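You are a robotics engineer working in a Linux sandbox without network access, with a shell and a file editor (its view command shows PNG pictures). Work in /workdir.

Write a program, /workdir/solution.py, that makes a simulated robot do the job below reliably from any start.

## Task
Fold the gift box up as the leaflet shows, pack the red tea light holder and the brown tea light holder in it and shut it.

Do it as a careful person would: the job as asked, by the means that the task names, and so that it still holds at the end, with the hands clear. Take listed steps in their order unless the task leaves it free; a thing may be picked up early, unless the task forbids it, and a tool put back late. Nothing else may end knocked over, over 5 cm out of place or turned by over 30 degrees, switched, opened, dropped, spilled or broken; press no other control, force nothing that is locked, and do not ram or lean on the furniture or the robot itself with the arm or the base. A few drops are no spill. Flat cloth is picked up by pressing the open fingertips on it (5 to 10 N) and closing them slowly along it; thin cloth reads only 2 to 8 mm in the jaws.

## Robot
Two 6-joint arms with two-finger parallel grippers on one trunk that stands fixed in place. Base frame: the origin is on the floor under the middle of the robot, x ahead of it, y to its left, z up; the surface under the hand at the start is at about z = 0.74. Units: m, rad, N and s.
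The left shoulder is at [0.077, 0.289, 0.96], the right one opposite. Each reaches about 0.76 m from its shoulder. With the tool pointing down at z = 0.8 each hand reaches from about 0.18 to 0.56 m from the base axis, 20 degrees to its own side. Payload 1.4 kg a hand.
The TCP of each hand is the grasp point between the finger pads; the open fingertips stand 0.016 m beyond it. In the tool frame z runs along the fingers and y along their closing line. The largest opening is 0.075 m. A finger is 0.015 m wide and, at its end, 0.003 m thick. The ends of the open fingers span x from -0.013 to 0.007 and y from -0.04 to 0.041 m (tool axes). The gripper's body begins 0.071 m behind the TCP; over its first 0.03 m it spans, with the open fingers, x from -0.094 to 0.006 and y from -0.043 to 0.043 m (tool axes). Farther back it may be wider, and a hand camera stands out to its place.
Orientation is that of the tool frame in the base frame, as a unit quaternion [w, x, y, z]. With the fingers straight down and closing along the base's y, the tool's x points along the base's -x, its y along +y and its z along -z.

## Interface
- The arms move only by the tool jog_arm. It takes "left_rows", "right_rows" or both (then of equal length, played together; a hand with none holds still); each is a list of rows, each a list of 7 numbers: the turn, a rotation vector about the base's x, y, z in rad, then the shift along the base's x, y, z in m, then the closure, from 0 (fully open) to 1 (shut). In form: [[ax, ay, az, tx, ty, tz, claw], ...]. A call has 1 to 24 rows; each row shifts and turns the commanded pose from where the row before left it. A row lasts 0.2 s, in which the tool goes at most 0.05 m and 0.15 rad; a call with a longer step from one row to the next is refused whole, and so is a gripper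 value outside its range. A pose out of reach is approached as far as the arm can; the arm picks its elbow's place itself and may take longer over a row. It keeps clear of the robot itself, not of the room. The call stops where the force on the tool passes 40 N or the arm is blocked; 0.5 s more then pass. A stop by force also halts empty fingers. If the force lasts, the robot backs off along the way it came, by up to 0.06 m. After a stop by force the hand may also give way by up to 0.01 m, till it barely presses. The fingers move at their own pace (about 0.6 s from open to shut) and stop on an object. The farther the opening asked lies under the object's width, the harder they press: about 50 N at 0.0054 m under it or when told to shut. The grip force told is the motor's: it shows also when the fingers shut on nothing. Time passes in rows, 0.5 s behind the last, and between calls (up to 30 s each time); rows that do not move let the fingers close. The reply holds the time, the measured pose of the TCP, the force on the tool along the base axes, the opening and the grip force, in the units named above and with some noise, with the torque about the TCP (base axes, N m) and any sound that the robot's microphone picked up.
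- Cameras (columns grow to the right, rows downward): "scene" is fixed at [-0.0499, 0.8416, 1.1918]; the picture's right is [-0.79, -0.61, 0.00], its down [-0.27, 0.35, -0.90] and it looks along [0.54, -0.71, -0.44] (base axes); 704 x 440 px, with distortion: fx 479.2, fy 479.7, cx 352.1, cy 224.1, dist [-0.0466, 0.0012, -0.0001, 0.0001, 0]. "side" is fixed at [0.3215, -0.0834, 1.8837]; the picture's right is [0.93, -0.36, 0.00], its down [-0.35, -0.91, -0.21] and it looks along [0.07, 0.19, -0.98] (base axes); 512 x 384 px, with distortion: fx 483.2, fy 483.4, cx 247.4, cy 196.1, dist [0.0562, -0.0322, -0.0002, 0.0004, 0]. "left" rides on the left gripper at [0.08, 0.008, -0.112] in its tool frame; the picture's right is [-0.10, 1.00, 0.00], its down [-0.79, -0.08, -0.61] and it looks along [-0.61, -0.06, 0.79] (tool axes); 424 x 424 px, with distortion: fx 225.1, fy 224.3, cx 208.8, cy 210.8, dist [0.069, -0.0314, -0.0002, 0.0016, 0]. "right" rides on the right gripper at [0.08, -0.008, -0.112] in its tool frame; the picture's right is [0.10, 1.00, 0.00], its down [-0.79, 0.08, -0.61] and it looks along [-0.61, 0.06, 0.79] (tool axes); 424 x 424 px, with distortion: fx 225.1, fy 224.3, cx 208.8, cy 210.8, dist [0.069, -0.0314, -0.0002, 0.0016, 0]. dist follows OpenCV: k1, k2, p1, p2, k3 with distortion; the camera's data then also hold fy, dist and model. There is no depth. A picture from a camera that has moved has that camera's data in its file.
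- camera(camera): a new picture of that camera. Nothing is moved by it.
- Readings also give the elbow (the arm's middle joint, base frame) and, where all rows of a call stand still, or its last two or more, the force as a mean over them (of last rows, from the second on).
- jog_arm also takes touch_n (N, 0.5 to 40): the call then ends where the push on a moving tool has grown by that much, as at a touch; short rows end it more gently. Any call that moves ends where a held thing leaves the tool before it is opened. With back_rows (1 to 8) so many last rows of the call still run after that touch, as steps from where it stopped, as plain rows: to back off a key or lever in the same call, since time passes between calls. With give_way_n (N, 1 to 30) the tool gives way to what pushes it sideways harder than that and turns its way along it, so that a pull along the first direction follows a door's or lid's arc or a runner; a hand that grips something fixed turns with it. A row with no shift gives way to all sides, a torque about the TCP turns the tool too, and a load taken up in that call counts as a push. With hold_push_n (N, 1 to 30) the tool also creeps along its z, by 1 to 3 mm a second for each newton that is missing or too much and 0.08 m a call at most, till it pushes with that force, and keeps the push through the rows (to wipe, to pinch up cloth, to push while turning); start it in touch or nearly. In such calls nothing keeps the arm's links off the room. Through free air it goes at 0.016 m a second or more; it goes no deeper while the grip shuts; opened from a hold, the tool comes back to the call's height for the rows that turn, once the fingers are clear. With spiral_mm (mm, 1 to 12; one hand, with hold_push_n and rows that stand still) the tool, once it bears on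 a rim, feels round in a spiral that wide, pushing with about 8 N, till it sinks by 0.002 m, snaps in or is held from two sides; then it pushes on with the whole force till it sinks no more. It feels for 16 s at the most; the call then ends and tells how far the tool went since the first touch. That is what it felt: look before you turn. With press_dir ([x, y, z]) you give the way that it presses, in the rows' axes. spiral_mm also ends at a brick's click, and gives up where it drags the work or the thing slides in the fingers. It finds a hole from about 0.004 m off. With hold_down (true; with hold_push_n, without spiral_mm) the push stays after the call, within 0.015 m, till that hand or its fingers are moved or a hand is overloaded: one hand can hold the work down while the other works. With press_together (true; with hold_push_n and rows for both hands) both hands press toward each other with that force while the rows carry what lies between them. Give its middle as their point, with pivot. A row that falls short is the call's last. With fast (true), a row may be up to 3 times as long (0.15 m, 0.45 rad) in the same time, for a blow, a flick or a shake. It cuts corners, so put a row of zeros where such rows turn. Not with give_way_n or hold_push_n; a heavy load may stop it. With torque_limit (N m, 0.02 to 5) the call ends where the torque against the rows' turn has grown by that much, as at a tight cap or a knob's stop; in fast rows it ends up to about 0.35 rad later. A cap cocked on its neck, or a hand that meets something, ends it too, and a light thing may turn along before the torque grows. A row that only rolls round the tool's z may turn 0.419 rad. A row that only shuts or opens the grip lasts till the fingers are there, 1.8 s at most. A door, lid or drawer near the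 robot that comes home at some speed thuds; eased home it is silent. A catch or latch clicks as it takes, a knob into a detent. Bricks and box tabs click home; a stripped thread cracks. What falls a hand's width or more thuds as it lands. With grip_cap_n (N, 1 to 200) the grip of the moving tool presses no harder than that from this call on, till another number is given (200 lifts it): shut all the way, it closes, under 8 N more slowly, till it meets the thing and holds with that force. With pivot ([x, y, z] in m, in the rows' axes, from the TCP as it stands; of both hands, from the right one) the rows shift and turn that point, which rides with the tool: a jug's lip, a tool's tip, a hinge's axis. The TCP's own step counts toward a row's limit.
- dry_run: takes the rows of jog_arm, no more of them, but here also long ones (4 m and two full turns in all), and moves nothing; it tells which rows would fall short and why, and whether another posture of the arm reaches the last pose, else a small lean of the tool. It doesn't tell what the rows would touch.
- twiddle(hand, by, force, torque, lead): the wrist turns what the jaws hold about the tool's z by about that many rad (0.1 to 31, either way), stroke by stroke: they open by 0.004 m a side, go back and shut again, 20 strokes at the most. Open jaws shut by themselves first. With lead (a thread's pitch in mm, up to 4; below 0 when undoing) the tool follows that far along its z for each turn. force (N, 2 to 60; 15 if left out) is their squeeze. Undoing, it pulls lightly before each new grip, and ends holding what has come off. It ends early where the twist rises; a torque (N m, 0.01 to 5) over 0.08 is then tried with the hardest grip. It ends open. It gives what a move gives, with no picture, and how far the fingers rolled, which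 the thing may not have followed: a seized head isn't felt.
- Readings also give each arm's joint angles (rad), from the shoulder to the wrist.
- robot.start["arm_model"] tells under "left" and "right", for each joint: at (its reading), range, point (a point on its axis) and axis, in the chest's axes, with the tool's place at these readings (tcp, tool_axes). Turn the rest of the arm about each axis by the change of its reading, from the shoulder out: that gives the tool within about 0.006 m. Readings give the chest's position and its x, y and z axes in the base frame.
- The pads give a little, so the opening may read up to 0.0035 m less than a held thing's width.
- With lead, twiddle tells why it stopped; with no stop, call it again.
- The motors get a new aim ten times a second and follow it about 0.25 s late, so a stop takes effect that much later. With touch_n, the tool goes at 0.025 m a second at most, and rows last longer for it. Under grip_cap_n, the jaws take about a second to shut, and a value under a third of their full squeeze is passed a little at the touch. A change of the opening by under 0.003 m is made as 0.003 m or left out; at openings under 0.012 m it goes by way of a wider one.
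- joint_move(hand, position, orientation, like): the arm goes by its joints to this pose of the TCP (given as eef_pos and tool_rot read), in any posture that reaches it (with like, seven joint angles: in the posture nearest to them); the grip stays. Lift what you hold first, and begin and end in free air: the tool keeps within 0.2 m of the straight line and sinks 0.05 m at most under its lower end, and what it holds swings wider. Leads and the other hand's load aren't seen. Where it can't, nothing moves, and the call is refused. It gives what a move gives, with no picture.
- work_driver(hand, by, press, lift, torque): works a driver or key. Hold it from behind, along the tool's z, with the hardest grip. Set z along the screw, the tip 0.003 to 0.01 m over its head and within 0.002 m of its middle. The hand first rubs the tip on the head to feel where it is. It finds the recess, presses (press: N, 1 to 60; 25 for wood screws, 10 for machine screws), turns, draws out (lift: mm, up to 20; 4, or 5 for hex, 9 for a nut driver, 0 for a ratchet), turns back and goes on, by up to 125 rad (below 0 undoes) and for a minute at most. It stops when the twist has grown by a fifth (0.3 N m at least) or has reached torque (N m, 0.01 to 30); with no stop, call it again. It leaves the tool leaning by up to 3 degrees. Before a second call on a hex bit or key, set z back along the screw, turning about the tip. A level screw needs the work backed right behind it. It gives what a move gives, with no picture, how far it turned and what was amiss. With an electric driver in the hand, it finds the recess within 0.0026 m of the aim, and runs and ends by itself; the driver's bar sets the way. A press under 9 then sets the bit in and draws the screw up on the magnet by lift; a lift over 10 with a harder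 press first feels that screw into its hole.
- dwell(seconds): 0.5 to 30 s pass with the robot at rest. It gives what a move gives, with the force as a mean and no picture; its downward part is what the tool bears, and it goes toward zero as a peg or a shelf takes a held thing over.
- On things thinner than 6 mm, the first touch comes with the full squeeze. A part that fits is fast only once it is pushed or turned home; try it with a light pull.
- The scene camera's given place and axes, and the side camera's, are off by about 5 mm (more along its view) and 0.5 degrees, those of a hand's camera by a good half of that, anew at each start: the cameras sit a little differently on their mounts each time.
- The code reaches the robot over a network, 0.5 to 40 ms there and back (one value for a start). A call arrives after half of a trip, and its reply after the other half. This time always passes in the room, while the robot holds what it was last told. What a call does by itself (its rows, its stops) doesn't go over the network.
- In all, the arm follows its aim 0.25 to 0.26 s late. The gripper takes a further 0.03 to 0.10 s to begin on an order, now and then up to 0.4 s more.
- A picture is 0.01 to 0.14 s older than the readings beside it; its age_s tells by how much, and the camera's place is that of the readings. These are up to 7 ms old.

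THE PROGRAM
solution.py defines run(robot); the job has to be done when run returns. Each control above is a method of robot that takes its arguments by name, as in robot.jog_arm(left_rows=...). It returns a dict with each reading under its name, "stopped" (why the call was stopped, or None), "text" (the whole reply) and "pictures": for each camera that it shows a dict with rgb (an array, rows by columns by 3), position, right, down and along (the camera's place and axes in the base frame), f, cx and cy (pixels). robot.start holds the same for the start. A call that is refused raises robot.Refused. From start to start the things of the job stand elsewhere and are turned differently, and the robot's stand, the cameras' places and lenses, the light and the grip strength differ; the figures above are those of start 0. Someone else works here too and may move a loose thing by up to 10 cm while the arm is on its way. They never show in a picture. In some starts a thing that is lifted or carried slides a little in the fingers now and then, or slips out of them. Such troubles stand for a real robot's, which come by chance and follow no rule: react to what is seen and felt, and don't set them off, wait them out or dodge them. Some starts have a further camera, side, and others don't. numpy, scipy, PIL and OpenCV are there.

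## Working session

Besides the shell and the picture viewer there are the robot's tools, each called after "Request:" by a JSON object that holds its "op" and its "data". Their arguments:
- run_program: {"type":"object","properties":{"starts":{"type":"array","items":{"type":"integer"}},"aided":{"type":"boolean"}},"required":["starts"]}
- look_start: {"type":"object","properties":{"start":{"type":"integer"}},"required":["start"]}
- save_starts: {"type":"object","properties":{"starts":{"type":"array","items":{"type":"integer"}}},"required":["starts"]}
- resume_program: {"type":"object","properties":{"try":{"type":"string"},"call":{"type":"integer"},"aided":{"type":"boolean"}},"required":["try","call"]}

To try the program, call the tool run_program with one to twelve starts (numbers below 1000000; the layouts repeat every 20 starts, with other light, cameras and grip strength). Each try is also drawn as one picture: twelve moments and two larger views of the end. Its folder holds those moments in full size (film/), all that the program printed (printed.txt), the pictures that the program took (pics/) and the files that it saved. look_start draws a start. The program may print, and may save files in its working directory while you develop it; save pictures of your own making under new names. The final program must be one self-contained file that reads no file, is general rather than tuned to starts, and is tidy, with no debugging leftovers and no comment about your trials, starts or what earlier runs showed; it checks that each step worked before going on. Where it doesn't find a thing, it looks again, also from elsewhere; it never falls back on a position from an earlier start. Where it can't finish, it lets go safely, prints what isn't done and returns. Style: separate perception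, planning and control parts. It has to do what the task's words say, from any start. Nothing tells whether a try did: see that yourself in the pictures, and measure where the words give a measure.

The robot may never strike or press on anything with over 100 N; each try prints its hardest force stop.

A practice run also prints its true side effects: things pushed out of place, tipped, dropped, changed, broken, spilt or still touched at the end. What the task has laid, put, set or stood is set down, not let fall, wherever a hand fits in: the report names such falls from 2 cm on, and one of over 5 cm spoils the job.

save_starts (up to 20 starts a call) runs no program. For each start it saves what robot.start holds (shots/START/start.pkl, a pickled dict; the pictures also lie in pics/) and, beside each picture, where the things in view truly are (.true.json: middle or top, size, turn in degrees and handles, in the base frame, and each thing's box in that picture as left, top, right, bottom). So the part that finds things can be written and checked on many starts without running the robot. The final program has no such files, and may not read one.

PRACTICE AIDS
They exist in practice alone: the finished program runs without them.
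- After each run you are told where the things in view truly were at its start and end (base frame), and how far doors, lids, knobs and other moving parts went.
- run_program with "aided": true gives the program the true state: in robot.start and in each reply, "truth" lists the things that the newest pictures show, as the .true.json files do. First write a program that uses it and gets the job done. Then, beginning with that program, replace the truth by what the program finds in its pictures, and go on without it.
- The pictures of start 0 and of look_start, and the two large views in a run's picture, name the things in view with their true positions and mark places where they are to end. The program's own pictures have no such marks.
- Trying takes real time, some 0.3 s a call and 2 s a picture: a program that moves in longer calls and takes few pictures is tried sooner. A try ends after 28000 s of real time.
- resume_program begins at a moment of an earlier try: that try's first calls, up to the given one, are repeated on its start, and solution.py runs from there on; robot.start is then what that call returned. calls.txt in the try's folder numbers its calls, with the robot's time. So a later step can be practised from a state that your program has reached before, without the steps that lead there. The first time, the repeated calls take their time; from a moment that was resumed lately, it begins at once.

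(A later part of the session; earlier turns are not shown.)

```bash
cd /workdir; cat src/70_job.py
```

```text
# ======================================================================================
# The job
# ======================================================================================

def rest_angle(reached, held):
    """Where a crease comes to rest after having been bent to an angle and held there for a while."""
    return reached - (10 + 0.4 * reached) * (0.76 + 0.26 * np.exp(-held / 15))


# Angles, each with its spread, at which panels stand when the box is in a certain state.
FRONT_LOCKED = {"front wall": (89, 1.5), "wall top": (88, 1.5), "inner wall": (91, 1.5), "near side": (89, 2),
                "far side": (89, 2), "near front ear": (88, 3), "far front ear": (88, 3)}
FRONT_SPRUNG = {"front wall": (52, 5), "wall top": (54, 3), "inner wall": (55, 8)}
LID_SHUT = {"back wall": (88, 2), "lid": (91, 3), "flap": (89, 2)}
LID_SPRUNG = {"back wall": (55, 7), "lid": (55, 12), "flap": (60, 6)}


class Job:
    """The steps of the job, each repeated until the cameras bear it out."""

    def __init__(self, robot):
        self.body = Body(robot)
        self.tracker, self.planner, self.room = self.body.tracker, self.body.planner, self.body.planner.room
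        self.holders = {}
        self.eyes = []
        self.guesses = [{}]
        self.rolled = False

    # ---- keeping track ---------------------------------------------------------------

    def survey(self):
        """Find the blank, the holders and all else on the table, and learn the arms' reading errors."""
        body, tracker, views = self.body, self.tracker, []
        for side, way in (("right", -1), ("left", 1)):
            for x, y in ((250, 60), (480, 60), (480, 340), (250, 420), (380, 540)):
                with suppress(Halted):
                    views.append(body.view_of((x, way * y, TABLE), [side]))
        for view in views:
            body.place_view(view)
        if not tracker.discover(views):
            raise Unfinished("the blank was not found")
        for view in views:
            body.place_view(view)
        seen = [holder for view in views for holder in find_holders(view, np.array([400, -50, TABLE]), 400)]
        for holder in sorted(seen, key=lambda holder: holder.clarity):
            self.holders[holder.colour] = holder
        self.room.survey(views, tracker.panel_poses(), list(self.holders.values()))
        note("survey", *map(len, body.mount_shifts.values()), self.room.front, *[holder.foot for holder in self.holders.values()])

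    def glance(self, side):
        """Bring the estimate up to date from a hand's camera; tells whether the box was recognised."""
        return self.tracker.observe(self.body.view(side))

    def look(self, side):
        """As glance, but halts unless the box is seen about where it was."""
        before = self.tracker.box
        if not self.glance(side):
            raise Halted("the box was not recognised")
        if np.linalg.norm(self.tracker.box[:3, 3] - before[:3, 3]) > 20:
            raise Halted("the box has moved")

    def find_box(self):
        """Search for the box from above, from one place after another, and see which guess at its state holds."""
        tracker = self.tracker
        tracker.loosen(40, 12, [name for name in BLANK.names[1:] if tracker.angle(name) > 5], 3)
        for shift in ((0, 0, 0), (60, -60, 0), (-60, 60, 0), (60, 90, 0), (-60, -90, 0)):
            with suppress(Halted):
                view = self.body.view_of(tracker.box[:3, 3] + shift, distances=(380, 430, 330))
                if tracker.observe_either(view, self.guesses, search=130):
                    self.guesses, self.eyes = [{}], []
                    return
            tracker.loosen(0, 0, BLANK.names[1:], 4)
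        raise Unfinished("the box was lost from sight")

    def inspect(self, *names):
        """Look at some panels from a place that suits them."""
        body = self.body
        plan = inspection_plan(self.planner, names, body.lenses, {side: body.pose(side) for side in SIDES}, self.eyes)
        if plan.side is None:
            raise Halted("no place to look from")
        body.park(other(plan.side))
        body.travel(plan.side, plan.work.aims[0])
        self.eyes.append(place(plan.work.aims[0].pose, CAMERA))
        if not self.glance(plan.side):
            self.find_box()

    def review(self, *names):
        """Look at panels that have just been moved, from other places too if their angles stay in doubt."""
        self.eyes = []
        for _ in range(3):
            self.inspect(*names)
            if self.tracker.doubt(names[0]) < 3:
                break

    def measure(self, name):
        """Look at a panel from further places until the views together leave no doubt about its angle."""
        for _ in range(3):
            if name in self.tracker.unsure:
                self.inspect(name)
        return self.tracker.angle(name)

    def persist(self, done, attempt, tries):
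        """Repeat an attempt until it is done, starting afresh after any hitch."""
        self.planner.missed = {side: [] for side in SIDES}
        for left in range(tries, -1, -1):
            try:
                if done():
                    return
                if left:
                    attempt()
            except Halted as hitch:
                note("HITCH", hitch)
                for side in SIDES:
                    self.body.let_go(side)
                self.find_box()
        raise Unfinished(f"{tries} attempts have failed")

    def check_grip(self, side):
        if not 1.2 < self.body.opening(side) < 14:
            raise Halted("the jaws missed the card")

    # ---- making room -----------------------------------------------------------------

    def site(self, name):
        return BLANK.crease_frame(self.tracker.panel_poses(), name)

    def slide(self, motion, plan):
        """Take the box by a wall and slide it over the table."""
        body, tracker, side, pinch = self.body, self.tracker, plan.side, plan.work.choice
        goal = motion @ tracker.box
        note("slide", side, pinch, goal[:2, 3], np.degrees(np.arctan2(goal[1, 0], goal[0, 0])), plan.merit)
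        body.park(other(side))
        body.travel(side, plan.work.aims[0])
        self.look(side)
        body.settle(side, pinch.aim(tracker, 34).raised(35))
        body.settle(side, pinch.aim(tracker, 34), 8)
        held, motion = pinch.aim(tracker, 0), goal @ inverse(tracker.box)
        free = pinch.aim(tracker, 34).moved(motion)
        body.move(side, [held] * 6, grip=30)
        self.check_grip(side)
        aims = [held.raised(2).moved(part) for part in part_way(tracker.box, motion, np.linspace(0, 1, 9))]
        tracker.expect_box(goal, 6, 4)
        body.move(side, aims, 14)
        body.glide(side, [free, free, free, free.raised(60)], 12)
        self.review("floor")

    def clear_way(self, ways, to_beat):
        """Carry holders aside if a step would then have more room; tells whether one was in the way."""
        planner, cleared = self.planner, False
        self.room.furnish([])
        move = (np.eye(4),) if planner.choose(*ways()).merit > max(to_beat, 0.5) else relocation(planner, *ways(), to_beat)
        for holder in self.loose_holders() if move else ():
            if distances_from_box(self.tracker, [holder.foot], move[0])[0] < 50:
                self.room.furnish(self.others(holder.colour))
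                spots = [(foot, max(110 - apart, 0) / 200 + np.linalg.norm(foot - holder.foot) / 1500)
                         for foot, apart in table_spots(planner, move[0])]
                plan = carry_plan(planner, holder.foot, sorted(spots, key=lambda spot: spot[1])[:40])
                if plan.side:
                    self.carry_holder(holder.colour, plan)
                    self.find_holder(holder.colour)
                    cleared = True
        self.room.furnish(self.loose_holders())
        return cleared

    def arrange(self, ways, ample=0.5):
        """Plan a step, after making more room for it if need be: by sliding the box, or by moving holders."""
        plan = self.planner.choose(*ways())
        for _ in range(4):
            if plan.merit >= ample:
                break
            move = relocation(self.planner, *ways(), max(plan.merit + 0.15, -1))
            best = move[1].merit if move else plan.merit
            if best >= ample or not self.clear_way(ways, max(best + 0.2, -1)):
                if not move:
                    break
                self.slide(*move)
            plan = self.planner.choose(*ways())
        if plan.side is None:
            raise Unfinished("the arms have no room")
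        note("plan", plan.side, plan.merit, plan.work.choice, plan.help and (plan.help.choice or place(inverse(self.tracker.box) @ plan.help.aims[1].pose, Z * TIP_Z)))
        return plan

    def take_up(self, plan):
        """Pin the blank down with the helping hand and bring the working one into place."""
        body, side, before = self.body, other(plan.side), self.tracker.box
        body.travel(side, plan.help.aims[0])
        self.look(side)
        aim = plan.help.aims[1].moved(self.tracker.box @ inverse(before))
        body.settle(side, aim.raised(10))
        body.move(side, [replace(aim, force=-3 * Z)], 5)
        body.move(side, [aim], 9)
        body.travel(plan.side, plan.work.aims[0], make_way=False)
        self.look(plan.side)

    def unpin(self, side):
        self.body.glide(side, [self.body.here(side).raised(25)], 12)

    # ---- folding with one hand -------------------------------------------------------

    def bend(self, name):
        return self.tracker.angle(name) + self.tracker.angle("inner wall") * (name == "wall top")

    def stroke(self, side, name, stroke, goal, hold):
        """Swing a panel towards an angle with one hand and let it go again; tells how far it went, if it did."""
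        body, tracker, site, start = self.body, self.tracker, self.site(name), self.bend(name)
        inset, roll, angle, held = stroke.inset(start), stroke.first_roll(start), start, 0
        steep, press = start > stroke.STEEP, stroke.press
        touch = stroke.aim(site, inset, roll, OPEN, 3)
        try:
            body.glide(side, [stroke.aim(site, inset - 10, roll, OPEN).raised(h) for h in (60, 15)])
            body.settle(side, touch.raised(10))
            body.move(side, [touch], 5)
            body.move(side, [stroke.aim(site, inset, roll, OPEN, press)], 9)
            body.move(side, [stroke.aim(site, inset, roll, stroke.gap(inset, roll, start), press, 2,
                                        0 if steep else 6)], grip=16 if steep else stroke.grip)
            inset = -place(inverse(site) @ body.pose(side), fingertip(-stroke.flip, body.opening(side)))[0]
            note("grip", inset, body.opening(side))
            aims = []
            for roll, angle in stroke.course(inset, start, goal):
                aims.append(stroke.aim(site, inset, roll, stroke.gap(inset, roll, angle), press,
                                       *((3, 1) if steep else (4, 6))))
            body.move(side, aims, 12, slips=2)
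            note("top", angle, aims[-1].opening)
            held = hold if angle > goal - 1 or name == "wall top" else 12
            body.wait(held)
            body.move(side, [stroke.aim(site, inset, roll * 0.7, min(body.opening(side) + 25, OPEN), 12),
                             stroke.aim(site, inset, 0, OPEN, 8)], 12)
            body.glide(side, [stroke.aim(site, inset, 0, OPEN).raised(45)], 15)
            halted = False
        except Halted:
            body.let_go(side)
            halted = True
        tracker.expect_angle(name, max(rest_angle(angle, held), start) - start + tracker.angle(name), 10)
        tracker.loosen(4 + 8 * halted, 1.5 + 2 * halted, moving_with(name)[1:], 14 if angle > 110 and "side" in name else 1.5)
        self.review(name)
        return None if halted else angle

    def fold_up(self, name, low, goal, hold=25):
        """Crease a panel, by bending it towards a goal, until it rests at `low` degrees or more."""
        body, plan, setbacks, press = self.body, Plan(), [], 20

        def attempt():
            nonlocal goal, plan, press
            if plan.merit < 0.5 or not self.planner.still_fits(plan, name):
                plan = self.arrange(lambda: (stroke_options(self.planner, name, setbacks, press), None))
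            body.park(other(plan.side))
            body.travel(plan.side, plan.work.choice.key_aims(self.site(name))[0])
            self.look(plan.side)
            start = self.bend(name)
            reached = self.stroke(plan.side, name, plan.work.choice, *((goal, hold) if start > 48 or goal < 60 else (min(goal, 125), 3)))
            if reached and reached > goal - 1:
                goal += np.clip((low + 2 - self.bend(name)) / 0.7, 0, 7)
            elif self.bend(name) < start + (0.5 if reached else 5):
                setbacks.append(plan.work.choice)
                plan, press = Plan(), 20 if reached else max(press - 2, 16)

        def done():
            if self.bend(name) >= low - 4:
                self.measure(name)
            return self.bend(name) >= low

        self.persist(done, attempt, 28)

    # ---- folding with both hands -----------------------------------------------------

    def twist(self, side, twist, hold):
        body, tracker = self.body, self.tracker
        site, start = twist.site(tracker, twist.name), tracker.angle(twist.name)
        rest = rest_angle(twist.limit, hold)
        body.settle(side, twist.aim(site, start, 34).raised(25))
        body.settle(side, twist.aim(site, start, 34), 8)
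        body.move(side, [twist.aim(site, start, 0)] * 7, grip=15)
        note("grip")
        self.check_grip(side)
        tracker.expect_angle(twist.name, (start + rest) / 2, 25)
        body.move(side, [twist.aim(site, angle, 0) for angle in np.linspace(start, twist.limit, 16)], 12)
        note("turned", twist.limit)
        body.wait(hold)
        body.move(side, [twist.aim(site, angle, 0) for angle in np.linspace(twist.limit, rest, 6)[1:]], 12)
        tracker.expect_angle(twist.name, rest, 8)
        tracker.loosen(1, 0.5, [BLANK.panels[twist.name].parent], 2)
        free = twist.aim(site, rest, 26)
        body.glide(side, [free, free, free, free.raised(50)], 12)

    def fold_ear(self, name, low=78, high=90):
        tracker, hold = self.tracker, 15
        goal = brentq(lambda a: rest_angle(a, hold) - (low + high) / 2, 0, 200)
        spots = [(x, y, abs(y) / 1200) for x in (-50, 0, 50) for y in (-105, -45, 45, 105, 180)]

        def attempt():
            nonlocal goal
            plan = self.arrange(lambda: (twist_options(self.planner, name, goal), pin_options(self.planner, spots, 9)))
            twist = plan.work.choice
            self.take_up(plan)
            self.twist(plan.side, twist, hold * (twist.limit == goal))
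            self.unpin(other(plan.side))
            self.review(name)
            if twist.limit == goal:
                goal += np.clip(((low + high) / 2 - tracker.angle(name)) / 0.7, 0, 12)
< truncated lines 302-338 >
...  tracker.loosen(3, 1, ["wall top", "inner wall"], 8)
        for angle in [*np.linspace(start, 93, 7)[1:], 93]:
            body.servo({side: fold.raising(site, angle)}, 10, 4)
            note("raised", angle)
        for aim in fold.folding(site):
            body.servo({side: aim}, 11, 4, grip=12)
            note("fold")
        for _ in range(6):
            body.move(side, [fold.squeezing(site, 0, 0, 2)] * 8, grip=60, slips=3)
            middle = place(inverse(site) @ body.pose(side), fingertip(0, 0.0))[0]
            note("squeezed")
            body.move(side, [fold.squeezing(site, roll, 0, 12) for roll in (0, 3, 3, 6, 6, 6, 6)], slips=3)
            note("rocked")
            body.move(side, [fold.squeezing(site, 0, opening, 2) for opening in (0, 0, 16, 16, 16, 16)], slips=3)
            note("eased", body.clicks)
            if body.clicks >= 2:
                break
        free = fold.aim(site, (11, 8), 0, 30)
        body.glide(side, [free, free, free.raised(60)], 12)
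        if body.clicks:
            top = fold.pressing(site, middle, 0)
            body.settle(side, top.raised(10))
            body.move(side, [fold.pressing(site, middle, press) for press in (3, 10, 16, 22, 22, 22, 22, 0)], 6)
            note("pressed")
            body.glide(side, [top.raised(30)], 12)

    def make_front(self):
        """Do the next pass on the front wall while the other hand pins the floor."""
        tracker, planner = self.tracker, self.planner
        bend = max(self.bend("wall top"), RollOver.READY * self.rolled)
        ready = bend >= RollOver.READY and tracker.angle("front wall") >= 25
        spots = [(x, y, y / 400) for x in (-35, 0, 35) for y in (20, 40, 58)]
        plan = self.arrange(lambda: (roll_over_options(planner, bend), pin_options(planner, spots, 20)))
        self.take_up(plan)
        tracker.loosen(0, 0, ["near front ear", "far front ear", "near side", "far side"], 3)
        if ready:
            self.rolled, self.guesses = True, [FRONT_LOCKED, FRONT_SPRUNG]
            self.roll_over(plan.side, plan.work.choice)
            self.unpin(other(plan.side))
            self.find_box()
        else:
            self.bend_over(plan.side, plan.work.choice)
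            self.unpin(other(plan.side))
            self.review("inner wall", "front wall")
            self.measure("wall top")

    def front_locked(self):
        return self.body.clicks and self.bend("wall top") > 165 and self.tracker.angle("front wall") > 80

    def elevation(self):
        return self.tracker.angle("back wall") + self.tracker.angle("lid")

    def lift_lid(self, side, swing):
        body, tracker, start, rest = self.body, self.tracker, self.elevation(), 14
        body.settle(side, swing.lifting(tracker, start, 26).backed(32))
        body.settle(side, swing.lifting(tracker, start, 26), 8)
        body.move(side, [swing.lifting(tracker, start, 0)] * 6, grip=30)
        self.check_grip(side)
        up, down = ([swing.lifting(tracker, a, 0) for a in np.linspace(*ends)]
                    for ends in ((start, swing.LIFT, 8), (swing.LIFT, rest, 5)))
        free = swing.lifting(tracker, rest, 45)
        tracker.expect_angle("back wall", rest, 5)
        tracker.expect_angle("lid", 0, 3)
        body.move(side, up, 12)
        body.wait(4)
        note("lifted")
        body.move(side, down, 12)
        body.glide(side, [free, free, free, Aim(free.backed(50).pose, OPEN)], 12)
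        self.look(side)

    def push_lid_up(self, side, swing):
        body, tracker = self.body, self.tracker
        aims = swing.pushing(self.site("back wall"), self.elevation())
        body.glide(side, [aims[0].raised(75)])
        body.settle(side, aims[0], 12)
        tracker.expect_angle("back wall", 44, 10)
        tracker.expect_angle("lid", 8, 4)
        body.move(side, aims[1:], 10)
        note("pushed")
        body.wait(12)
        back = rotate(tracker.box[:3, :3], Y)
        body.glide(side, [aims[-1].moved(frame(origin=back * 175 - Z * 15)),
                          aims[-1].moved(frame(origin=back * 200 + Z * 50))], 14)

    def raise_back(self):
        tracker, planner = self.tracker, self.planner
        spots = [(x, y, abs(y + 20) / 300) for x in (-35, 0, 35) for y in (-35, -22, -10)]
        plan = self.arrange(lambda: (swing_options(planner), planner.rate_card_room(
            pin_options(planner, spots, 20, (0, 11, 22, 34)), poses=posed(tracker, back_wall=90, lid=14))), 0.3)
        self.take_up(plan)
        if self.elevation() < 9:
            self.lift_lid(plan.side, plan.work.choice)
        if self.elevation() >= 9:
            self.push_lid_up(plan.side, plan.work.choice)
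        self.unpin(other(plan.side))
        self.review("back wall", "lid")

    # ---- packing ---------------------------------------------------------------------

    def in_box(self, holder):
        x, y, _ = place(inverse(self.tracker.box), holder.foot)
        return abs(x) < 60 and abs(y) < 55

    def spot_holder(self, colour, view, reach):
        """Bring a holder's place up to date from a view; tells whether it is seen there."""
        near = self.holders[colour].foot if colour in self.holders else np.array([400, -100, TABLE])
        seen = [holder for holder in find_holders(view, near, reach) if holder.colour == colour]
        if seen:
            self.holders[colour] = min(seen, key=lambda holder: np.linalg.norm(holder.foot - near))
        return bool(seen)

    def find_holder(self, colour):
        """Look for a holder where it last was, then all over the table."""
        last = [self.holders[colour].foot] if colour in self.holders else []
        for target in last + [self.tracker.box[:3, 3]] + list(product((270, 500), (-150, -350, 100, 350), [TABLE])):
            with suppress(Halted):
                if self.spot_holder(colour, self.body.view_of(target, distances=(330, 380, 430)), 400):
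                    return
        raise Unfinished(f"the {colour} tea light holder was not found")

    def others(self, colour):
        return [holder for holder in self.holders.values() if holder.colour != colour]

    def loose_holders(self):
        return [holder for holder in self.holders.values() if not self.in_box(holder)]

    def carry_holder(self, colour, plan):
        """Pick a holder up and set it down as planned."""
        body, side, pick, put = self.body, plan.side, plan.work.choice, plan.help.choice
        note("carry", side, plan.merit, pick, put)
        body.park(other(side))
        box = self.tracker.box
        if self.in_box(Holder(colour, put.foot, 0)):
            body.travel(side, put.aim(OPEN).raised(put.HOVER))
            self.look(side)
            put.foot = place(self.tracker.box @ inverse(box), put.foot)
        body.travel(side, pick.aim(OPEN).raised(pick.HOVER))
        for height in (pick.HOVER, 35):
            body.settle(side, pick.aim(OPEN).raised(height))
            if not self.spot_holder(colour, body.view(side), 60):
                return
            note("holder", self.holders[colour].foot - pick.foot)
            if np.linalg.norm(self.holders[colour].foot - pick.foot) > 30:
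                return
            pick.foot = self.holders[colour].foot
        body.settle(side, pick.aim(OPEN).raised(25))
        body.move(side, [pick.aim(OPEN, 3)], 6)
        note("down")
        body.move(side, [pick.aim(40, 1)] * 6, grip=30)
        note("gripped")
        if not 2 * HOLDER_RADIUS - 6 < body.opening(side) < 2 * HOLDER_RADIUS + 3:
            return body.let_go(side)
        body.glide(side, [pick.aim(40).raised(pick.HOVER)], 15)
        body.travel(side, put.aim(40).raised(put.HOVER), make_way=False)
        body.settle(side, put.aim(40).raised(60))
        body.settle(side, put.aim(40).raised(12), 12)
        body.move(side, [put.aim(40, 4)], 5)
        note("set")
        self.holders[colour].foot = put.foot
        loose = put.aim(put.LOOSE)
        body.glide(side, [replace(loose, force=-2 * Z)] * 3 + [loose.raised(put.HOVER)], 12)

    def pack(self, colour):
        planner = self.planner

        def attempt():
            foot, others = self.holders[colour].foot, self.others(colour)
            self.room.furnish(others)
            inside = box_spots(self.tracker, others)
            plan = carry_plan(planner, foot, inside)
            if plan.merit < 0.3:
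                onward = [(spot, 1 - carry_plan(planner, spot, inside[::3]).merit)
                          for spot, _ in table_spots(planner)[:40:4]]
                relay = carry_plan(planner, foot, [spot for spot in onward if spot[1] < 1])
                plan = relay if relay.merit > plan.merit + 0.1 else plan
            if plan.side is None:
                raise Unfinished(f"the {colour} tea light holder is out of reach")
            self.carry_holder(colour, plan)

        def done():
            self.find_holder(colour)
            self.room.furnish(self.loose_holders())
            return self.in_box(self.holders[colour])

        self.persist(done, attempt, 7)

    # ---- shutting --------------------------------------------------------------------

    def gape(self):
        return 180 - self.elevation()

    def lower_lid(self, plan):
        """Swing the lid down until its flap stands just above the front wall."""
        body, tracker = self.body, self.tracker
        rear, front, straddle, tuck = plan.side, other(plan.side), plan.work.choice, plan.help.choice
        body.park(rear)
        body.travel(front, plan.help.aims[0])
        self.look(front)
        site = self.site("back wall")
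        body.settle(front, tuck.stop(site, 0, 10), 10)
        body.move(front, [tuck.stop(site)])
        body.travel(rear, straddle.behind(site, tracker), make_way=False)
        self.look(rear)
        site = self.site("back wall")
        tracker.expect_angle("back wall", 60, 10)
        tracker.expect_angle("lid", 50, 15)
        for gape in (110, 90, 75, 60, 45, 35, 28):
            body.move_together({front: [tuck.stop(site, 2)], rear: [straddle.on_lid(site, gape, 3)]}, 10)
            both("gape", gape)
        body.wait(8)
        backing = straddle.on_lid(site, 21, 2, 0.0)
        body.move(rear, [replace(backing, opening=backing.opening - 6)] * 3)
        both("backed")
        body.glide(front, [body.here(front).backed(25), tuck.on_flap(site, 25, 60, 0, 22)], 12)
        tracker.expect_angle("back wall", 88, 2)
        tracker.expect_angle("lid", 70, 5)
        tracker.loosen(4, 1.5, ["flap"], 2)
        self.glance(front)
        for _ in range(3):
            if 19 < self.gape() < 24:
                break
            lift = np.clip(21.5 - self.gape(), -10, 10)
            body.move(rear, [body.holding[rear].moved(frame(origin=Z * lift))] * 2)
            both("trimmed", lift)
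            tracker.expect_angle("lid", tracker.angle("lid") - lift, 3)
            tracker.loosen(1, 0.3, ["back wall"], 1)
            self.glance(front)

    def tuck_flap(self, plan):
        """Push the flap in over the front wall and lower the lid after it."""
        body, tracker, rear, front, tuck = self.body, self.tracker, plan.side, other(plan.side), plan.help.choice
        site, gape = self.site("back wall"), self.gape()
        hold = replace(body.here(rear), point=plan.work.aims[-1].point)
        body.settle(front, tuck.on_flap(site, gape, 60, 0, 6), 8)
        for angle in (70, 85, 100, 112, 112):
            body.servo({rear: hold, front: tuck.on_flap(site, gape - 1, angle)}, 6)
            both("push", gape, angle)
        for share in (0.3, 0.6, 0.9, 1, 1):
            body.servo({rear: hold.raised(-share * (gape - 7)),
                        front: tuck.on_flap(site, gape - 1 - share * (gape - 17), 112 - 5 * share)}, 11)
            both("down", share)
        body.glide(front, [body.here(front).backed(12), tuck.on_flap(site, 25, 60, 0, 22)], 8)
        tracker.expect_angle("lid", 82, 4)
        tracker.expect_angle("flap", 90, 3)
        tracker.loosen(4, 1.5, ["back wall"], 2)
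        self.glance(front)

    def press_lid(self, plan):
        body, rear, front, tuck = self.body, plan.side, other(plan.side), plan.help.choice
        site = self.site("back wall")
        body.glide(front, [tuck.on_lid(site, 55), tuck.on_lid(site, 30)], 12)
        for height in (15, 5, 1, 1):
            body.servo({front: tuck.on_lid(site, height)}, 10)
            both("press", height)
        free = Aim(body.pose(rear), OPEN)
        body.glide(rear, [free, free, free.raised(70)])
        body.wait(15)
        both("held")
        body.glide(front, [body.here(front).raised(50)], 12)
        self.tracker.expect_angles(LID_SHUT)

    def shut(self):
        plan = self.arrange(lambda: (straddle_options(self.planner), tuck_options(self.planner)))
        self.guesses = [{}, LID_SPRUNG]
        self.lower_lid(plan)
        self.tuck_flap(plan)
        self.press_lid(plan)
        self.find_box()
        self.tracker.loosen(0, 0, ["lid"], 5)
        self.measure("lid")

    def steps(self):
        """The whole job: for each step what it achieves, and the action."""
        planner, persist = self.planner, self.persist
        yield "find the blank", self.survey
        for name in sorted(("near side", "far side"), key=lambda n: -planner.choose(stroke_options(planner, n)).merit):
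            yield f"fold the {name} up", partial(self.fold_up, name, 81, 146)
        yield "lift the inner wall's edge off the table", partial(self.fold_up, "wall top", 11, 50, 20)
        for name in ("near front ear", "far front ear", "near back ear", "far back ear"):
            yield f"fold the {name} in", partial(self.fold_ear, name)
        yield "fold the front wall up and lock it", partial(persist, self.front_locked, self.make_front, 7)
        for name in ("far wing", "near wing"):
            yield f"fold the {name} in", partial(self.fold_up, name, 91, 157)
        yield "fold the flap in", partial(self.fold_up, "flap", 58, 114, 5)
        yield "raise the back wall", partial(persist, lambda: self.elevation() > 38, self.raise_back, 4)
        for colour in ("red", "brown"):
            yield f"pack the {colour} tea light holder", partial(self.pack, colour)
        yield "shut the lid", partial(persist, lambda: self.gape() < 6, self.shut, 5)

    def withdraw(self):
        """Take both hands clear of everything."""
        for side in SIDES:
            self.body.let_go(side)
            with suppress(Halted):
                self.body.park(side)


def run(robot):
    job = Job(robot)
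    steps = job.steps()
    for what, action in steps:
        try:
            action()
        except (Unfinished, Halted, robot.Refused) as reason:
            print(f"Could not {what}: {reason}.")
            print("Also not done:", ", ".join(what for what, _ in steps) or "nothing")
            break
    else:
        print("The box is folded, packed and shut.")
    job.withdraw()
```

```bash
cd /workdir; sed -n 1,470p src/50_planning.py
```

```text
# ======================================================================================
# Planning
# ======================================================================================

@dataclass
class Aim:
    """A pose of a hand, its opening, and the force that it exerts at a point of the tool."""

    pose: np.ndarray
    opening: float
    force: np.ndarray = field(default_factory=lambda: np.zeros(3))
    point: np.ndarray = field(default_factory=lambda: fingertip(0, 0.0))

    def moved(self, motion):
        return Aim(motion @ self.pose, self.opening, rotate(motion[:3, :3], self.force), self.point)

    def raised(self, height):
        return Aim(frame(origin=Z * height) @ self.pose, self.opening, point=self.point)

    def backed(self, distance):
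        return Aim(self.pose @ frame(origin=-Z * distance), self.opening, point=self.point)


def attitude(flip, roll=0.0, pitch=0.0):
    """Fingers down and closing along x, finger `flip` towards +x.

    Roll lifts that finger by turning about y; pitch leans the hand about its closing line.
    """
    return spin(-Y, roll) @ np.c_[flip * Y, flip * X, -Z] @ spin(Y, pitch)


def tip_aim(site, at, rotation, opening, finger=0, force=(0, 0, 0), squeeze=0.0):
    """The aim that puts a fingertip at a point; point, rotation and force are in the site's frame."""
    point = fingertip(finger, opening)
    point[0] = 4.0 if rotation[2, 0] < 0.05 else -3.0
    local = Aim(frame(rotation, at - rotate(rotation, point)), max(opening - squeeze, 0.0),
                np.array(force, float), point)
    return local.moved(site)


def leaning(leans, yaws=8, ways=8):
    """Attitudes with the fingers down, turned and leant every way, each with its lean."""
    return [(spin(rotate(spin(Z, way), X), lean) @ spin(Z, yaw) @ attitude(1), lean)
            for lean in leans for way in np.arange(ways if lean else 1) * 360 / ways
            for yaw in np.arange(yaws) * 360 / yaws]


def body_clearance(centres):
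    """Clearance from the robot's own base plate, as its guard reckons it."""
    height = abs(centres[..., 2] - np.mean(PLATE_HEIGHTS)) - np.ptp(PLATE_HEIGHTS) / 2
    beyond = np.stack([centres[..., 0] - PLATE_FRONT, height], -1) - 16
    distance = np.linalg.norm(np.maximum(beyond, 0), axis=-1) + np.minimum(beyond.max(-1), 0)
    return (distance - SPHERE_RADII).min(-1) + 16


def arm_clearance(centres, others):
    """Clearance between two arms, as the robot's guard reckons it."""
    a, b = np.float32(centres[..., BULKY, :] - 500), np.float32(others[..., BULKY, :] - 500)
    squares = dot(a, a)[..., :, None] + dot(b, b)[..., None, :] - 2 * a @ np.swapaxes(b, -1, -2)
    radii = np.float32(SPHERE_RADII[BULKY])
    return (np.sqrt(abs(squares)) - (radii[:, None] + radii)).min((-1, -2)) + 16


def other(side):
    return SIDES[side == "left"]


@dataclass
class Option:
    """One way of doing a step: the choices made, its key aims, and how it is rated."""

    choice: object
    aims: list
    cost: float = 0.0
    room: float = 1.0


@dataclass
class Plan:
    """Which hand works in which way, how the other one helps, and the merit of that."""

    merit: float = -np.inf
    side: str = None
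    work: Option = None
    help: Option = None


class Planner:
    """Rates aims by how much room the arm has there: 1 is ample, 0 just touches a limit."""

    def __init__(self, tracker):
        self.tracker, self.room = tracker, Room()
        self.missed = {side: [] for side in SIDES}

    def joints(self, side, aims, motions=np.eye(4)):
        """True and commanded joint angles for the aims, carried along by each of the motions."""
        motions = motions[..., None, :, :]
        poses = motions @ np.array([aim.pose for aim in aims])
        forces = rotate(motions[..., :3, :3], [aim.force for aim in aims])
        true, reading = self.tracker.joints_for(side, poses)
        return true, reading + self.tracker.arms[side].lead(true, place(poses, [aim.point for aim in aims]), forces)

    def room_at(self, side, true, commanded, openings):
        arm = self.tracker.arms[side]
        room = (np.minimum(arm.margin(commanded), arm.margin(true)) - 0.03) / 0.12
        fit = room > 0
        openings = np.broadcast_to(openings, room.shape)[fit]
        guard = (body_clearance(arm.spheres(commanded[fit], openings)) - 4) / 20
        things = (self.room.clearance(arm.spheres(true[fit], openings)) - SPHERE_RADII).min(-1) / 15
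        room[fit] = np.minimum(room[fit], np.minimum(guard, things))
        return np.minimum(room, 1.0)

    def card(self, touched=(), poses=None):
        """A search tree of points on the raised panels, but for the named ones."""
        poses = self.tracker.panel_poses() if poses is None else poses
        panels = np.r_[BLANK.face_panel, BLANK.edge_panel]
        points = place(poses[panels], np.r_[BLANK.face_point, BLANK.edge_point])
        kept = ~np.isin(panels, [BLANK.index[name] for name in touched]) & (points[:, 2] > TABLE + 8)
        return cKDTree(np.r_[points[kept], np.zeros((1, 3))])

    @staticmethod
    def card_room(card, poses, openings):
        """Room between the hand and the table or the card."""
        centres = carry(poses, hand_spheres(openings))
        radii = SPHERE_RADII[:centres.shape[-2]]
        room = np.minimum((centres[..., 2] - radii - TABLE)[..., radii > 10].min(-1),
                          (card.query(centres, distance_upper_bound=60)[0] - radii).min(-1))
        return (room + 2) / 8

    def rate_card_room(self, options, touched=(), poses=None, spare=0.0):
        """Limit the options' room to what the card leaves, and drop those that are left with none."""
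        card = self.card(touched, poses)
        for option in options:
            room = self.card_room(card, np.array([aim.pose for aim in option.aims]), [aim.opening for aim in option.aims])
            option.room = min(option.room, room.min() - spare)
        return [option for option in options if option.room > 0.15]

    def merits(self, side, options, motions=np.eye(4)):
        """For each motion of the box and each option, the least room along its aims less its cost."""
        aims = [aim for option in options for aim in option.aims]
        room = self.room_at(side, *self.joints(side, aims, motions), [aim.opening for aim in aims])
        tips = np.array([carry(aim.pose, fingertip([-1, 1], aim.opening)) for aim in aims])
        inside = place(motions[..., None, None, :, :], tips)[..., 0].min(-1) - self.room.front
        room = np.where([aim.force[2] < -5 for aim in aims], np.minimum(room, inside / 20 - 0.2), room)
        starts = np.cumsum([0] + [len(option.aims) for option in options[:-1]])
        room = np.minimum(np.minimum.reduceat(room, starts, -1), [option.room for option in options])
        costs = np.maximum.reduceat(self._misgivings(side, aims, motions), starts, -1) + [option.cost for option in options]
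        return np.where(room > 0.15, room - costs, -np.inf)

    def _misgivings(self, side, aims, motions):
        """A cost for aims that are like those which this hand has failed to reach through free air."""
        poses = motions[..., None, :, :] @ np.array([aim.pose for aim in aims])
        unlike = [np.linalg.norm((poses - pose) / (1, 1, 1, 100), axis=(-2, -1)) for pose in self.missed[side]]
        return 0.3 * np.maximum(1 - np.reshape(unlike, (-1, *poses.shape[:-2])), 0).sum(0)

    def _swept(self, side, options, motion):
        """For each option, the arm's spheres at its aims, both as they truly are and as they are commanded."""
        aims = [aim for option in options for aim in option.aims]
        spheres = self.tracker.arms[side].spheres(np.array(self.joints(side, aims, motion)), [a.opening for a in aims])
        return spheres.reshape(2, len(options), -1, *spheres.shape[-2:]).swapaxes(0, 1)

    def choose(self, works, helps=None, motion=np.eye(4), sides=SIDES, to_beat=-np.inf):
        """The best plan for the box as it stands, or as it would stand after a motion."""
        best = Plan(to_beat)
        for side in sides if works and helps != [] else ():
            merits = self.merits(side, works, motion)
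            if helps is None:
                best = max(best, Plan(merits.max(), side, works[merits.argmax()]), key=lambda plan: plan.merit)
                continue
            help_merits = self.merits(other(side), helps, motion)
            ranked = [k for k in np.argsort(-help_merits)[:120] if help_merits[k] > best.merit]
            if not ranked or merits.max() <= best.merit:
                continue
            helpers = self._swept(other(side), [helps[k] for k in ranked], motion)
            for i in np.argsort(-merits)[:25]:
                if merits[i] <= best.merit:
                    break
                worker = self._swept(side, [works[i]], motion)[0]
                apart = arm_clearance(worker[:, :, None], helpers[:, :, None]).min((1, 2, 3))
                together = np.minimum(merits[i], help_merits[ranked]) - np.maximum(1 - apart / 50, 0)
                together[apart < 15] = -np.inf
                if together.max() > best.merit:
                    best = Plan(together.max(), side, works[i], helps[ranked[together.argmax()]])
        return best

    def still_fits(self, plan, name):
        """Whether a stroke that was planned earlier still has room."""
        site = BLANK.crease_frame(self.tracker.panel_poses(), name)
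        option = Option(plan.work.choice, plan.work.choice.key_aims(site)[:len(plan.work.aims)])
        return self.merits(plan.side, [option])[0] > 0

    def route(self, side, reading, aim, opening, others):
        """Aims that lead through free air from the present joint readings to the aim, and their room.

        The straight way in joint space is compared with many that pass through two via points.
        """
        arm, card = self.tracker.arms[side], self.card()
        ends = np.array([self.tracker.hand_pose(side, reading), aim.pose])
        goal = self.tracker.joints_for(side, aim.pose)[1]
        chance = np.random.default_rng(0)
        shifts = chance.normal(size=(160, 2, 3)) * (80, 80, 110) * chance.random((160, 1, 1))
        shifts[..., 2] = abs(shifts[..., 2])
        shifts[:8] = np.arange(8)[:, None, None] * 25 * Z
        vias = self.tracker.joints_for(side, frame(origin=shifts) @ ends)[1]
        vias = vias[~np.isnan(vias).any((1, 2))]
        if not len(vias):
            return [], -np.inf
        paths = np.concatenate([np.linspace(reading, vias[:, 0], 5), np.linspace(vias[:, 0], vias[:, 1], 21)[1:],
                                np.linspace(vias[:, 1], goal, 5)[1:]]).swapaxes(0, 1)
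        poses = self.tracker.hand_pose(side, paths)
        spheres = arm.spheres(paths, opening)
        apart = cKDTree(others).query(spheres, k=6)
        room = np.min([self.room_at(side, paths + self.tracker.state[Tracker.OFFSETS[side]], paths, opening),
                       self.card_room(card, frame(origin=-10 * Z) @ poses, opening),
                       (poses[..., 2, 3] - ends[:, 2, 3].min() + 18) / 12], 0)
        room += np.maximum(0.5 - room[:, :1], 0) * np.clip(1.6 - np.arange(29) / 5, 0, 1)
        room += np.maximum(1 - room[:, -1:], 0) * (np.arange(29) > 24)
        apart = ((apart[0] - np.tile(SPHERE_RADII, 2)[apart[1]]).min(-1) - SPHERE_RADII + 10).min(-1) / 25
        room = np.minimum(np.minimum(room, apart), 1)[:, 1:].min(1)
        best = np.argmax(room - np.linalg.norm(np.diff(poses[..., :3, 3], axis=1), axis=-1).sum(1) / 1000)
        kept = paths[best, [*range(4, 25, 2), 28]]
        kept = kept[np.r_[abs(np.diff(kept, axis=0)).max(1) > 1e-3, True]]
        return [Aim(pose, aim.opening) for pose in self.tracker.hand_pose(side, kept)], room[best]


@dataclass
class Stroke:
    """One hand folds a panel: the inner finger pins its parent down while the outer one swings it up.

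    Points are in the crease's frame.  The hand rolls about the inner fingertip, which stands
    `inset` inside the crease.  A low panel is dragged up by friction on its edge; a steep one
    is pushed over by closing the jaws.
    """

    length: float
    flip: int
    pitch: float
    along: float
    roll: float
    press: float
    grip: float

    STEEP = 35.0

    def inset(self, angle):
        return min(67 - polar(self.length, angle)[0], 46.0)

    def gap(self, inset, roll, angle):
        """The opening at which the outer finger holds the panel at this angle."""
        face = np.linspace((0, 0), polar(self.length, angle), 97) + polar(HALF_CARD, angle - 90) + (inset, -HALF_CARD)
        return np.where(face @ polar(1, roll + 90) >= -3.0 * (angle < 90), face @ polar(1, roll), -np.inf).max()

    def first_roll(self, start):
        return -3.0 if start < 8 else 0.0

    def course(self, inset, start, goal):
        """Pairs of the hand's roll and the panel's angle, from its start towards a goal."""
        first = self.first_roll(start)
        if start > self.STEEP:
            angles = np.linspace(start, goal, 2 + int((goal - start) / 8))[1:]
            rolls = np.minimum(np.maximum(angles - 82, np.minimum((angles - start) / 3, 8)), self.roll)
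            return [(roll, angle) for roll, angle in zip(rolls, angles) if self.gap(inset, roll, angle) > 12]
        rolls = np.linspace(first, self.roll - 6 * (start < 8), 9)[1:]
        height = (polar(self.length, start) + (inset, -HALF_CARD)) @ polar(1, first + 90)
        lifts = height - np.array([inset, -HALF_CARD]) @ polar(1, rolls + 90)
        return list(zip(rolls, np.minimum(rolls + np.degrees(np.arcsin(np.minimum(lifts / self.length, 1))), goal)))

    def aim(self, site, inset, roll, opening, press=0.0, push=0.0, squeeze=0.0):
        return tip_aim(site, (-inset, self.along, HALF_CARD), attitude(self.flip, roll, self.pitch),
                       opening, -self.flip, (-push, 0, -press), squeeze)

    def key_aims(self, site, all_the_way=True):
        first = self.inset(0)
        late = [self.aim(site, 45, self.roll, opening, self.press, 3) for opening in (60, 25) if all_the_way]
        return [self.aim(site, first - 10, -3, OPEN).raised(65), self.aim(site, first, -3, OPEN, self.press, 3),
                self.aim(site, first, self.roll, 55, self.press, 3), *late]


# For each kind of panel: its length, the grip that drags it up, and places along its crease.  The grip on
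# the wall top is light, as a hard one would buckle the next crease instead.
STROKES = {"side": (47.9, 13, (0, -25, 25, -50, 50)), "wing": (39.7, 13, (0, -15, 15)),
           "flap": (39.3, 13, (0, -30, 30)), "wall top": (52.0, 9, (0, -15, 15))}


def moving_with(name):
    return [n for n, moved in zip(BLANK.names, BLANK.moved_by[:, BLANK.index[name]]) if moved]


def stroke_options(planner, name, setbacks=(), press=20.0):
    """Ways to stroke a panel; those that have met with setbacks count for less."""
    length, grip, places = next(value for key, value in STROKES.items() if name.endswith(key))
    site = BLANK.crease_frame(planner.tracker.panel_poses(), name)
    options = []
    for flip, pitch, along, roll in product((1, -1), (0, -12, 12, -24, 24, -34, 34), places, (38, 32, 24)):
        stroke = Stroke(length, flip, pitch, along, roll, press, grip)
        cost = abs(pitch) / 100 + abs(along) / 400 + (38 - roll) / 30
        cost += sum(0.07 + 0.07 * (failed.pitch == pitch) for failed in setbacks if failed.flip == flip)
        options.append(Option(stroke, stroke.key_aims(site, name != "wall top"), cost))
    return planner.rate_card_room(options, moving_with(name) + ["near front ear", "far front ear"] * (name != "wall top"))


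def pin_options(planner, spots, force, leans=(0, 20, 38)):
    """Ways for shut fingers to pin the blank down at one of some spots, each given with its cost."""
    options = []
    for (x, y, cost), (rotation, lean) in product(spots, leaning(leans, 4, 6)):
        aim = tip_aim(planner.tracker.box, (x, y, HALF_CARD), rotation, 0.0, force=(0, 0, -force))
        options.append(Option(None, [aim.raised(60), aim], cost + lean / 200))
    return planner.rate_card_room(options, spare=0.7)


@dataclass
class Twist:
    """The jaws take an ear by its top edge and turn it round its crease, up to `limit`, holding its side upright."""

    name: str
    flip: int
    pitch: float
    limit: float

    DEPTH = 14.0
    HALF_HEIGHT = 21.5

    @staticmethod
    def site(tracker, name):
        return BLANK.crease_frame(posed(tracker, **{BLANK.panels[name].parent: 89}), name)

    def aim(self, site, angle, opening):
        up, along = Y * np.sign(site[2, 1]), self.flip * rotate(spin(-Y, angle), X)
        rotation = np.c_[along, np.cross(-up, along), -up] @ spin(Y, self.pitch)
        tip = along * self.flip * (34 + 6 * self.flip) + up * (self.HALF_HEIGHT - self.DEPTH)
        return Aim(frame(rotation, tip - rotate(rotation, Z * TIP_Z)), opening, point=Z * TIP_Z).moved(site)


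def twist_options(planner, name, goal):
    site, start, options = Twist.site(planner.tracker, name), planner.tracker.angle(name), []
    limits = [goal] + [limit for limit in (105, 75) if start + 60 < limit < goal]
    for flip, pitch, limit in product((1, -1), (0, -12, 12, -24, 24), limits):
        twist = Twist(name, flip, pitch, limit)
        first = twist.aim(site, start, 34)
        aims = [first.raised(45), first] + [twist.aim(site, a, 0) for a in np.linspace(start, limit, 4)[1:]]
        options.append(Option(twist, aims, abs(pitch) / 100 + 0.2 * (limit < goal) + 0.1 * (limit < 100 < goal)))
    return planner.rate_card_room(options, [name, BLANK.panels[name].parent])


@dataclass
class RollOver:
    """Two passes of one hand that make the double front wall.  Points are in the frame of its crease.

    In the first, the outer finger goes under the inner wall, stands the front wall up by it and bends
    it over.  In the second, that finger holds the front wall up while the inner one folds the inner
    wall down, and both squeeze.
    """

    flip: int
    pitch: float
    along: float
    roll: float

    READY = 68.0

    def aim(self, site, tip, roll, opening, force=(0, 0)):
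        """The aim that has the outer fingertip at a point."""
        return tip_aim(site, (tip[0], self.along, tip[1]), attitude(self.flip, roll, self.pitch), opening,
                       self.flip, (force[0], 0, force[1]))

    def bending(self, site, wall, bend, lever=36.0, push=0.0, back_off=0.0):
        """The aim with the outer fingertip on the inner wall, at these angles of the front wall and of the fold."""
        tip = polar(48.2, wall) + polar(lever, wall + bend) + polar(HALF_CARD + back_off, wall + bend - 90)
        roll = np.interp(bend, (85, 135), (self.roll, -10))
        return self.aim(site, np.maximum(tip, (-99, 1.5)), roll, 66 - lever, polar(push, wall + bend + 90))

    def approach(self, site, wall, bend):
        """Aims from free air to the inner wall; while that lies low they lead in under its edge."""
        x, z = polar(48.2, wall) + polar(52, wall + bend)
        if z > 40:
            return [self.bending(site, wall, bend, back_off=distance) for distance in (18, 4)]
        return [self.aim(site, (x + offset, max(z - 20, 1.5)), self.roll, 30) for offset in (14, -9)]

    def sweeps(self, site, wall, bend):
        """Runs of aims that bend the inner wall over, pushing close to the fold so that its outer crease gives first.

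        The fold is begun with the front wall backed by the sides.  It is finished with that wall let back,
        which leaves the sides free to come upright as the fold meets the ears.
        """
        backed = bend < 50
        rise = [(a, bend + 10, np.interp(a, (40, 80), (36, 19))) for a in np.linspace(wall, 92 if backed else 64, 9)[1:]]
        begin = [(92, b, 19) for b in np.linspace(bend + 10, 68, 6)[1:]] * backed
        bends = np.linspace(max(bend + 10, 58), 138, 11)
        finish = [*zip(np.interp(bends, (58, 85), (64, 80)), bends, np.interp(bends, (105, 130), (19, 36)))]
        return [[self.bending(site, *step) for step in run] for run in (rise + begin, finish + finish[-1:])]

    def raising(self, site, angle, push=0.0, back_off=0.0):
        """The aim that holds the wall at an angle: first on the finger's flat, then on its tip."""
        slope = self.roll + 90
        if angle < slope:
            tip = polar(50.5, angle + 3) - 18 * polar(1, slope)
        else:
            tip = polar(np.interp(angle, (slope, 90), (33, 30)), angle) + polar(HALF_CARD, angle - 90)
        opening = np.interp(angle, (60, 95), (OPEN, 58))
        return self.aim(site, np.maximum(tip + (back_off, 0), (0, 2)), self.roll, opening, polar(push, angle + 90))

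    def folding(self, site):
        steps = ((30, self.roll, 50), (31, -27, 46), (30, -13, 41), (27, -3, 37), (24, 0, 30), (18, 0, 28), (12, 0, 28),
                 (8, 0, 28))
        return [self.aim(site, (0, height), roll, opening) for height, roll, opening in steps]

    def squeezing(self, site, roll, opening, press):
        """The aim that has the double wall between the jaws; rolling inwards then draws the inner wall down."""
        return self.aim(site, (HALF_CARD, 8), roll, opening, (-3, -press))

    def pressing(self, site, middle, press):
        """The aim with the shut fingertips on top of the double wall."""
        return self.aim(site, (middle, 50.5), 0, 0.0, (0, -press))


def roll_over_options(planner, bend):
    """Ways to make the front wall; if the fold is not yet bent far, they have room for both passes."""
    site = BLANK.crease_frame(planner.tracker.panel_poses(), "front wall")
    wall, options = planner.tracker.angle("front wall"), []
    for flip, pitch, along, roll in product((1, -1), (0, -12, 12, -24, 24), (20, 0, 40), (-42, -36)):
        fold = RollOver(flip, pitch, along * flip, roll)
        first = fold.raising(site, max(wall, 30), back_off=10)
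        aims = [first.raised(70), first.backed(30), first, fold.raising(site, 90, 8), *fold.folding(site)[2::2],
                fold.squeezing(site, 5, 9, 12)]
        if bend < RollOver.READY or wall < 25:
            first = fold.approach(site, wall, bend)[0]
            aims = [first.raised(70), first.backed(30), first, fold.bending(site, 92, 30, 19, 9),
                    fold.bending(site, 92, 90, 19, 9), *aims[3:]]
        options.append(Option(fold, aims, abs(pitch) / 100 + abs(along - 20) / 400 + (roll + 42) / 40))
    return planner.rate_card_room(options, moving_with("front wall") + ["near front ear", "far front ear"])


@dataclass
class Pinch:
    """The jaws take an upright wall from above, to slide the box over the table."""

    name: str
    flip: int
    pitch: float
    along: float

    def aim(self, tracker, opening):
        site = BLANK.crease_frame(tracker.panel_poses(), self.name)
        middle = -3.3 if self.name == "front wall" else 30 / np.tan(np.radians(tracker.angle(self.name)))
        height = 19 if self.name.endswith("wing") else 25
        return tip_aim(site, (middle, self.along, height), attitude(self.flip, 0, self.pitch), opening)


def pinch_options(planner):
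    tracker, options = planner.tracker, []
    for name in ("near side", "far side", "front wall", "near wing", "far wing"):
        if 55 < tracker.angle(name) < 110 and (tracker.angle("back wall") < 5 or not name.endswith("wing")):
            pinches = [Pinch(name, *choice) for choice in product((1, -1), (0, -15, 15, -28, 28), (0, -30, 30))]
            options += planner.rate_card_room(
                [Option(pinch, [pinch.aim(tracker, 34).raised(55), pinch.aim(tracker, 34)],
                        abs(pinch.pitch) / 150 + abs(pinch.along) / 500 + 0.1 * name.endswith("wing"))
                 for pinch in pinches], [name, "wall top", "inner wall"])
    return options


def part_way(box, motion, share):
    """The motions that take the box these shares of the way, turning it about its middle."""
    middle, share = box[:3, 3], np.asarray(share, float)
    yaw = np.arctan2(motion[..., 1, 0], motion[..., 0, 0])
    shift = place(motion, middle) - middle
    return frame(origin=shift * share[..., None]) @ pivot(turn(Z, yaw * share), middle)
```

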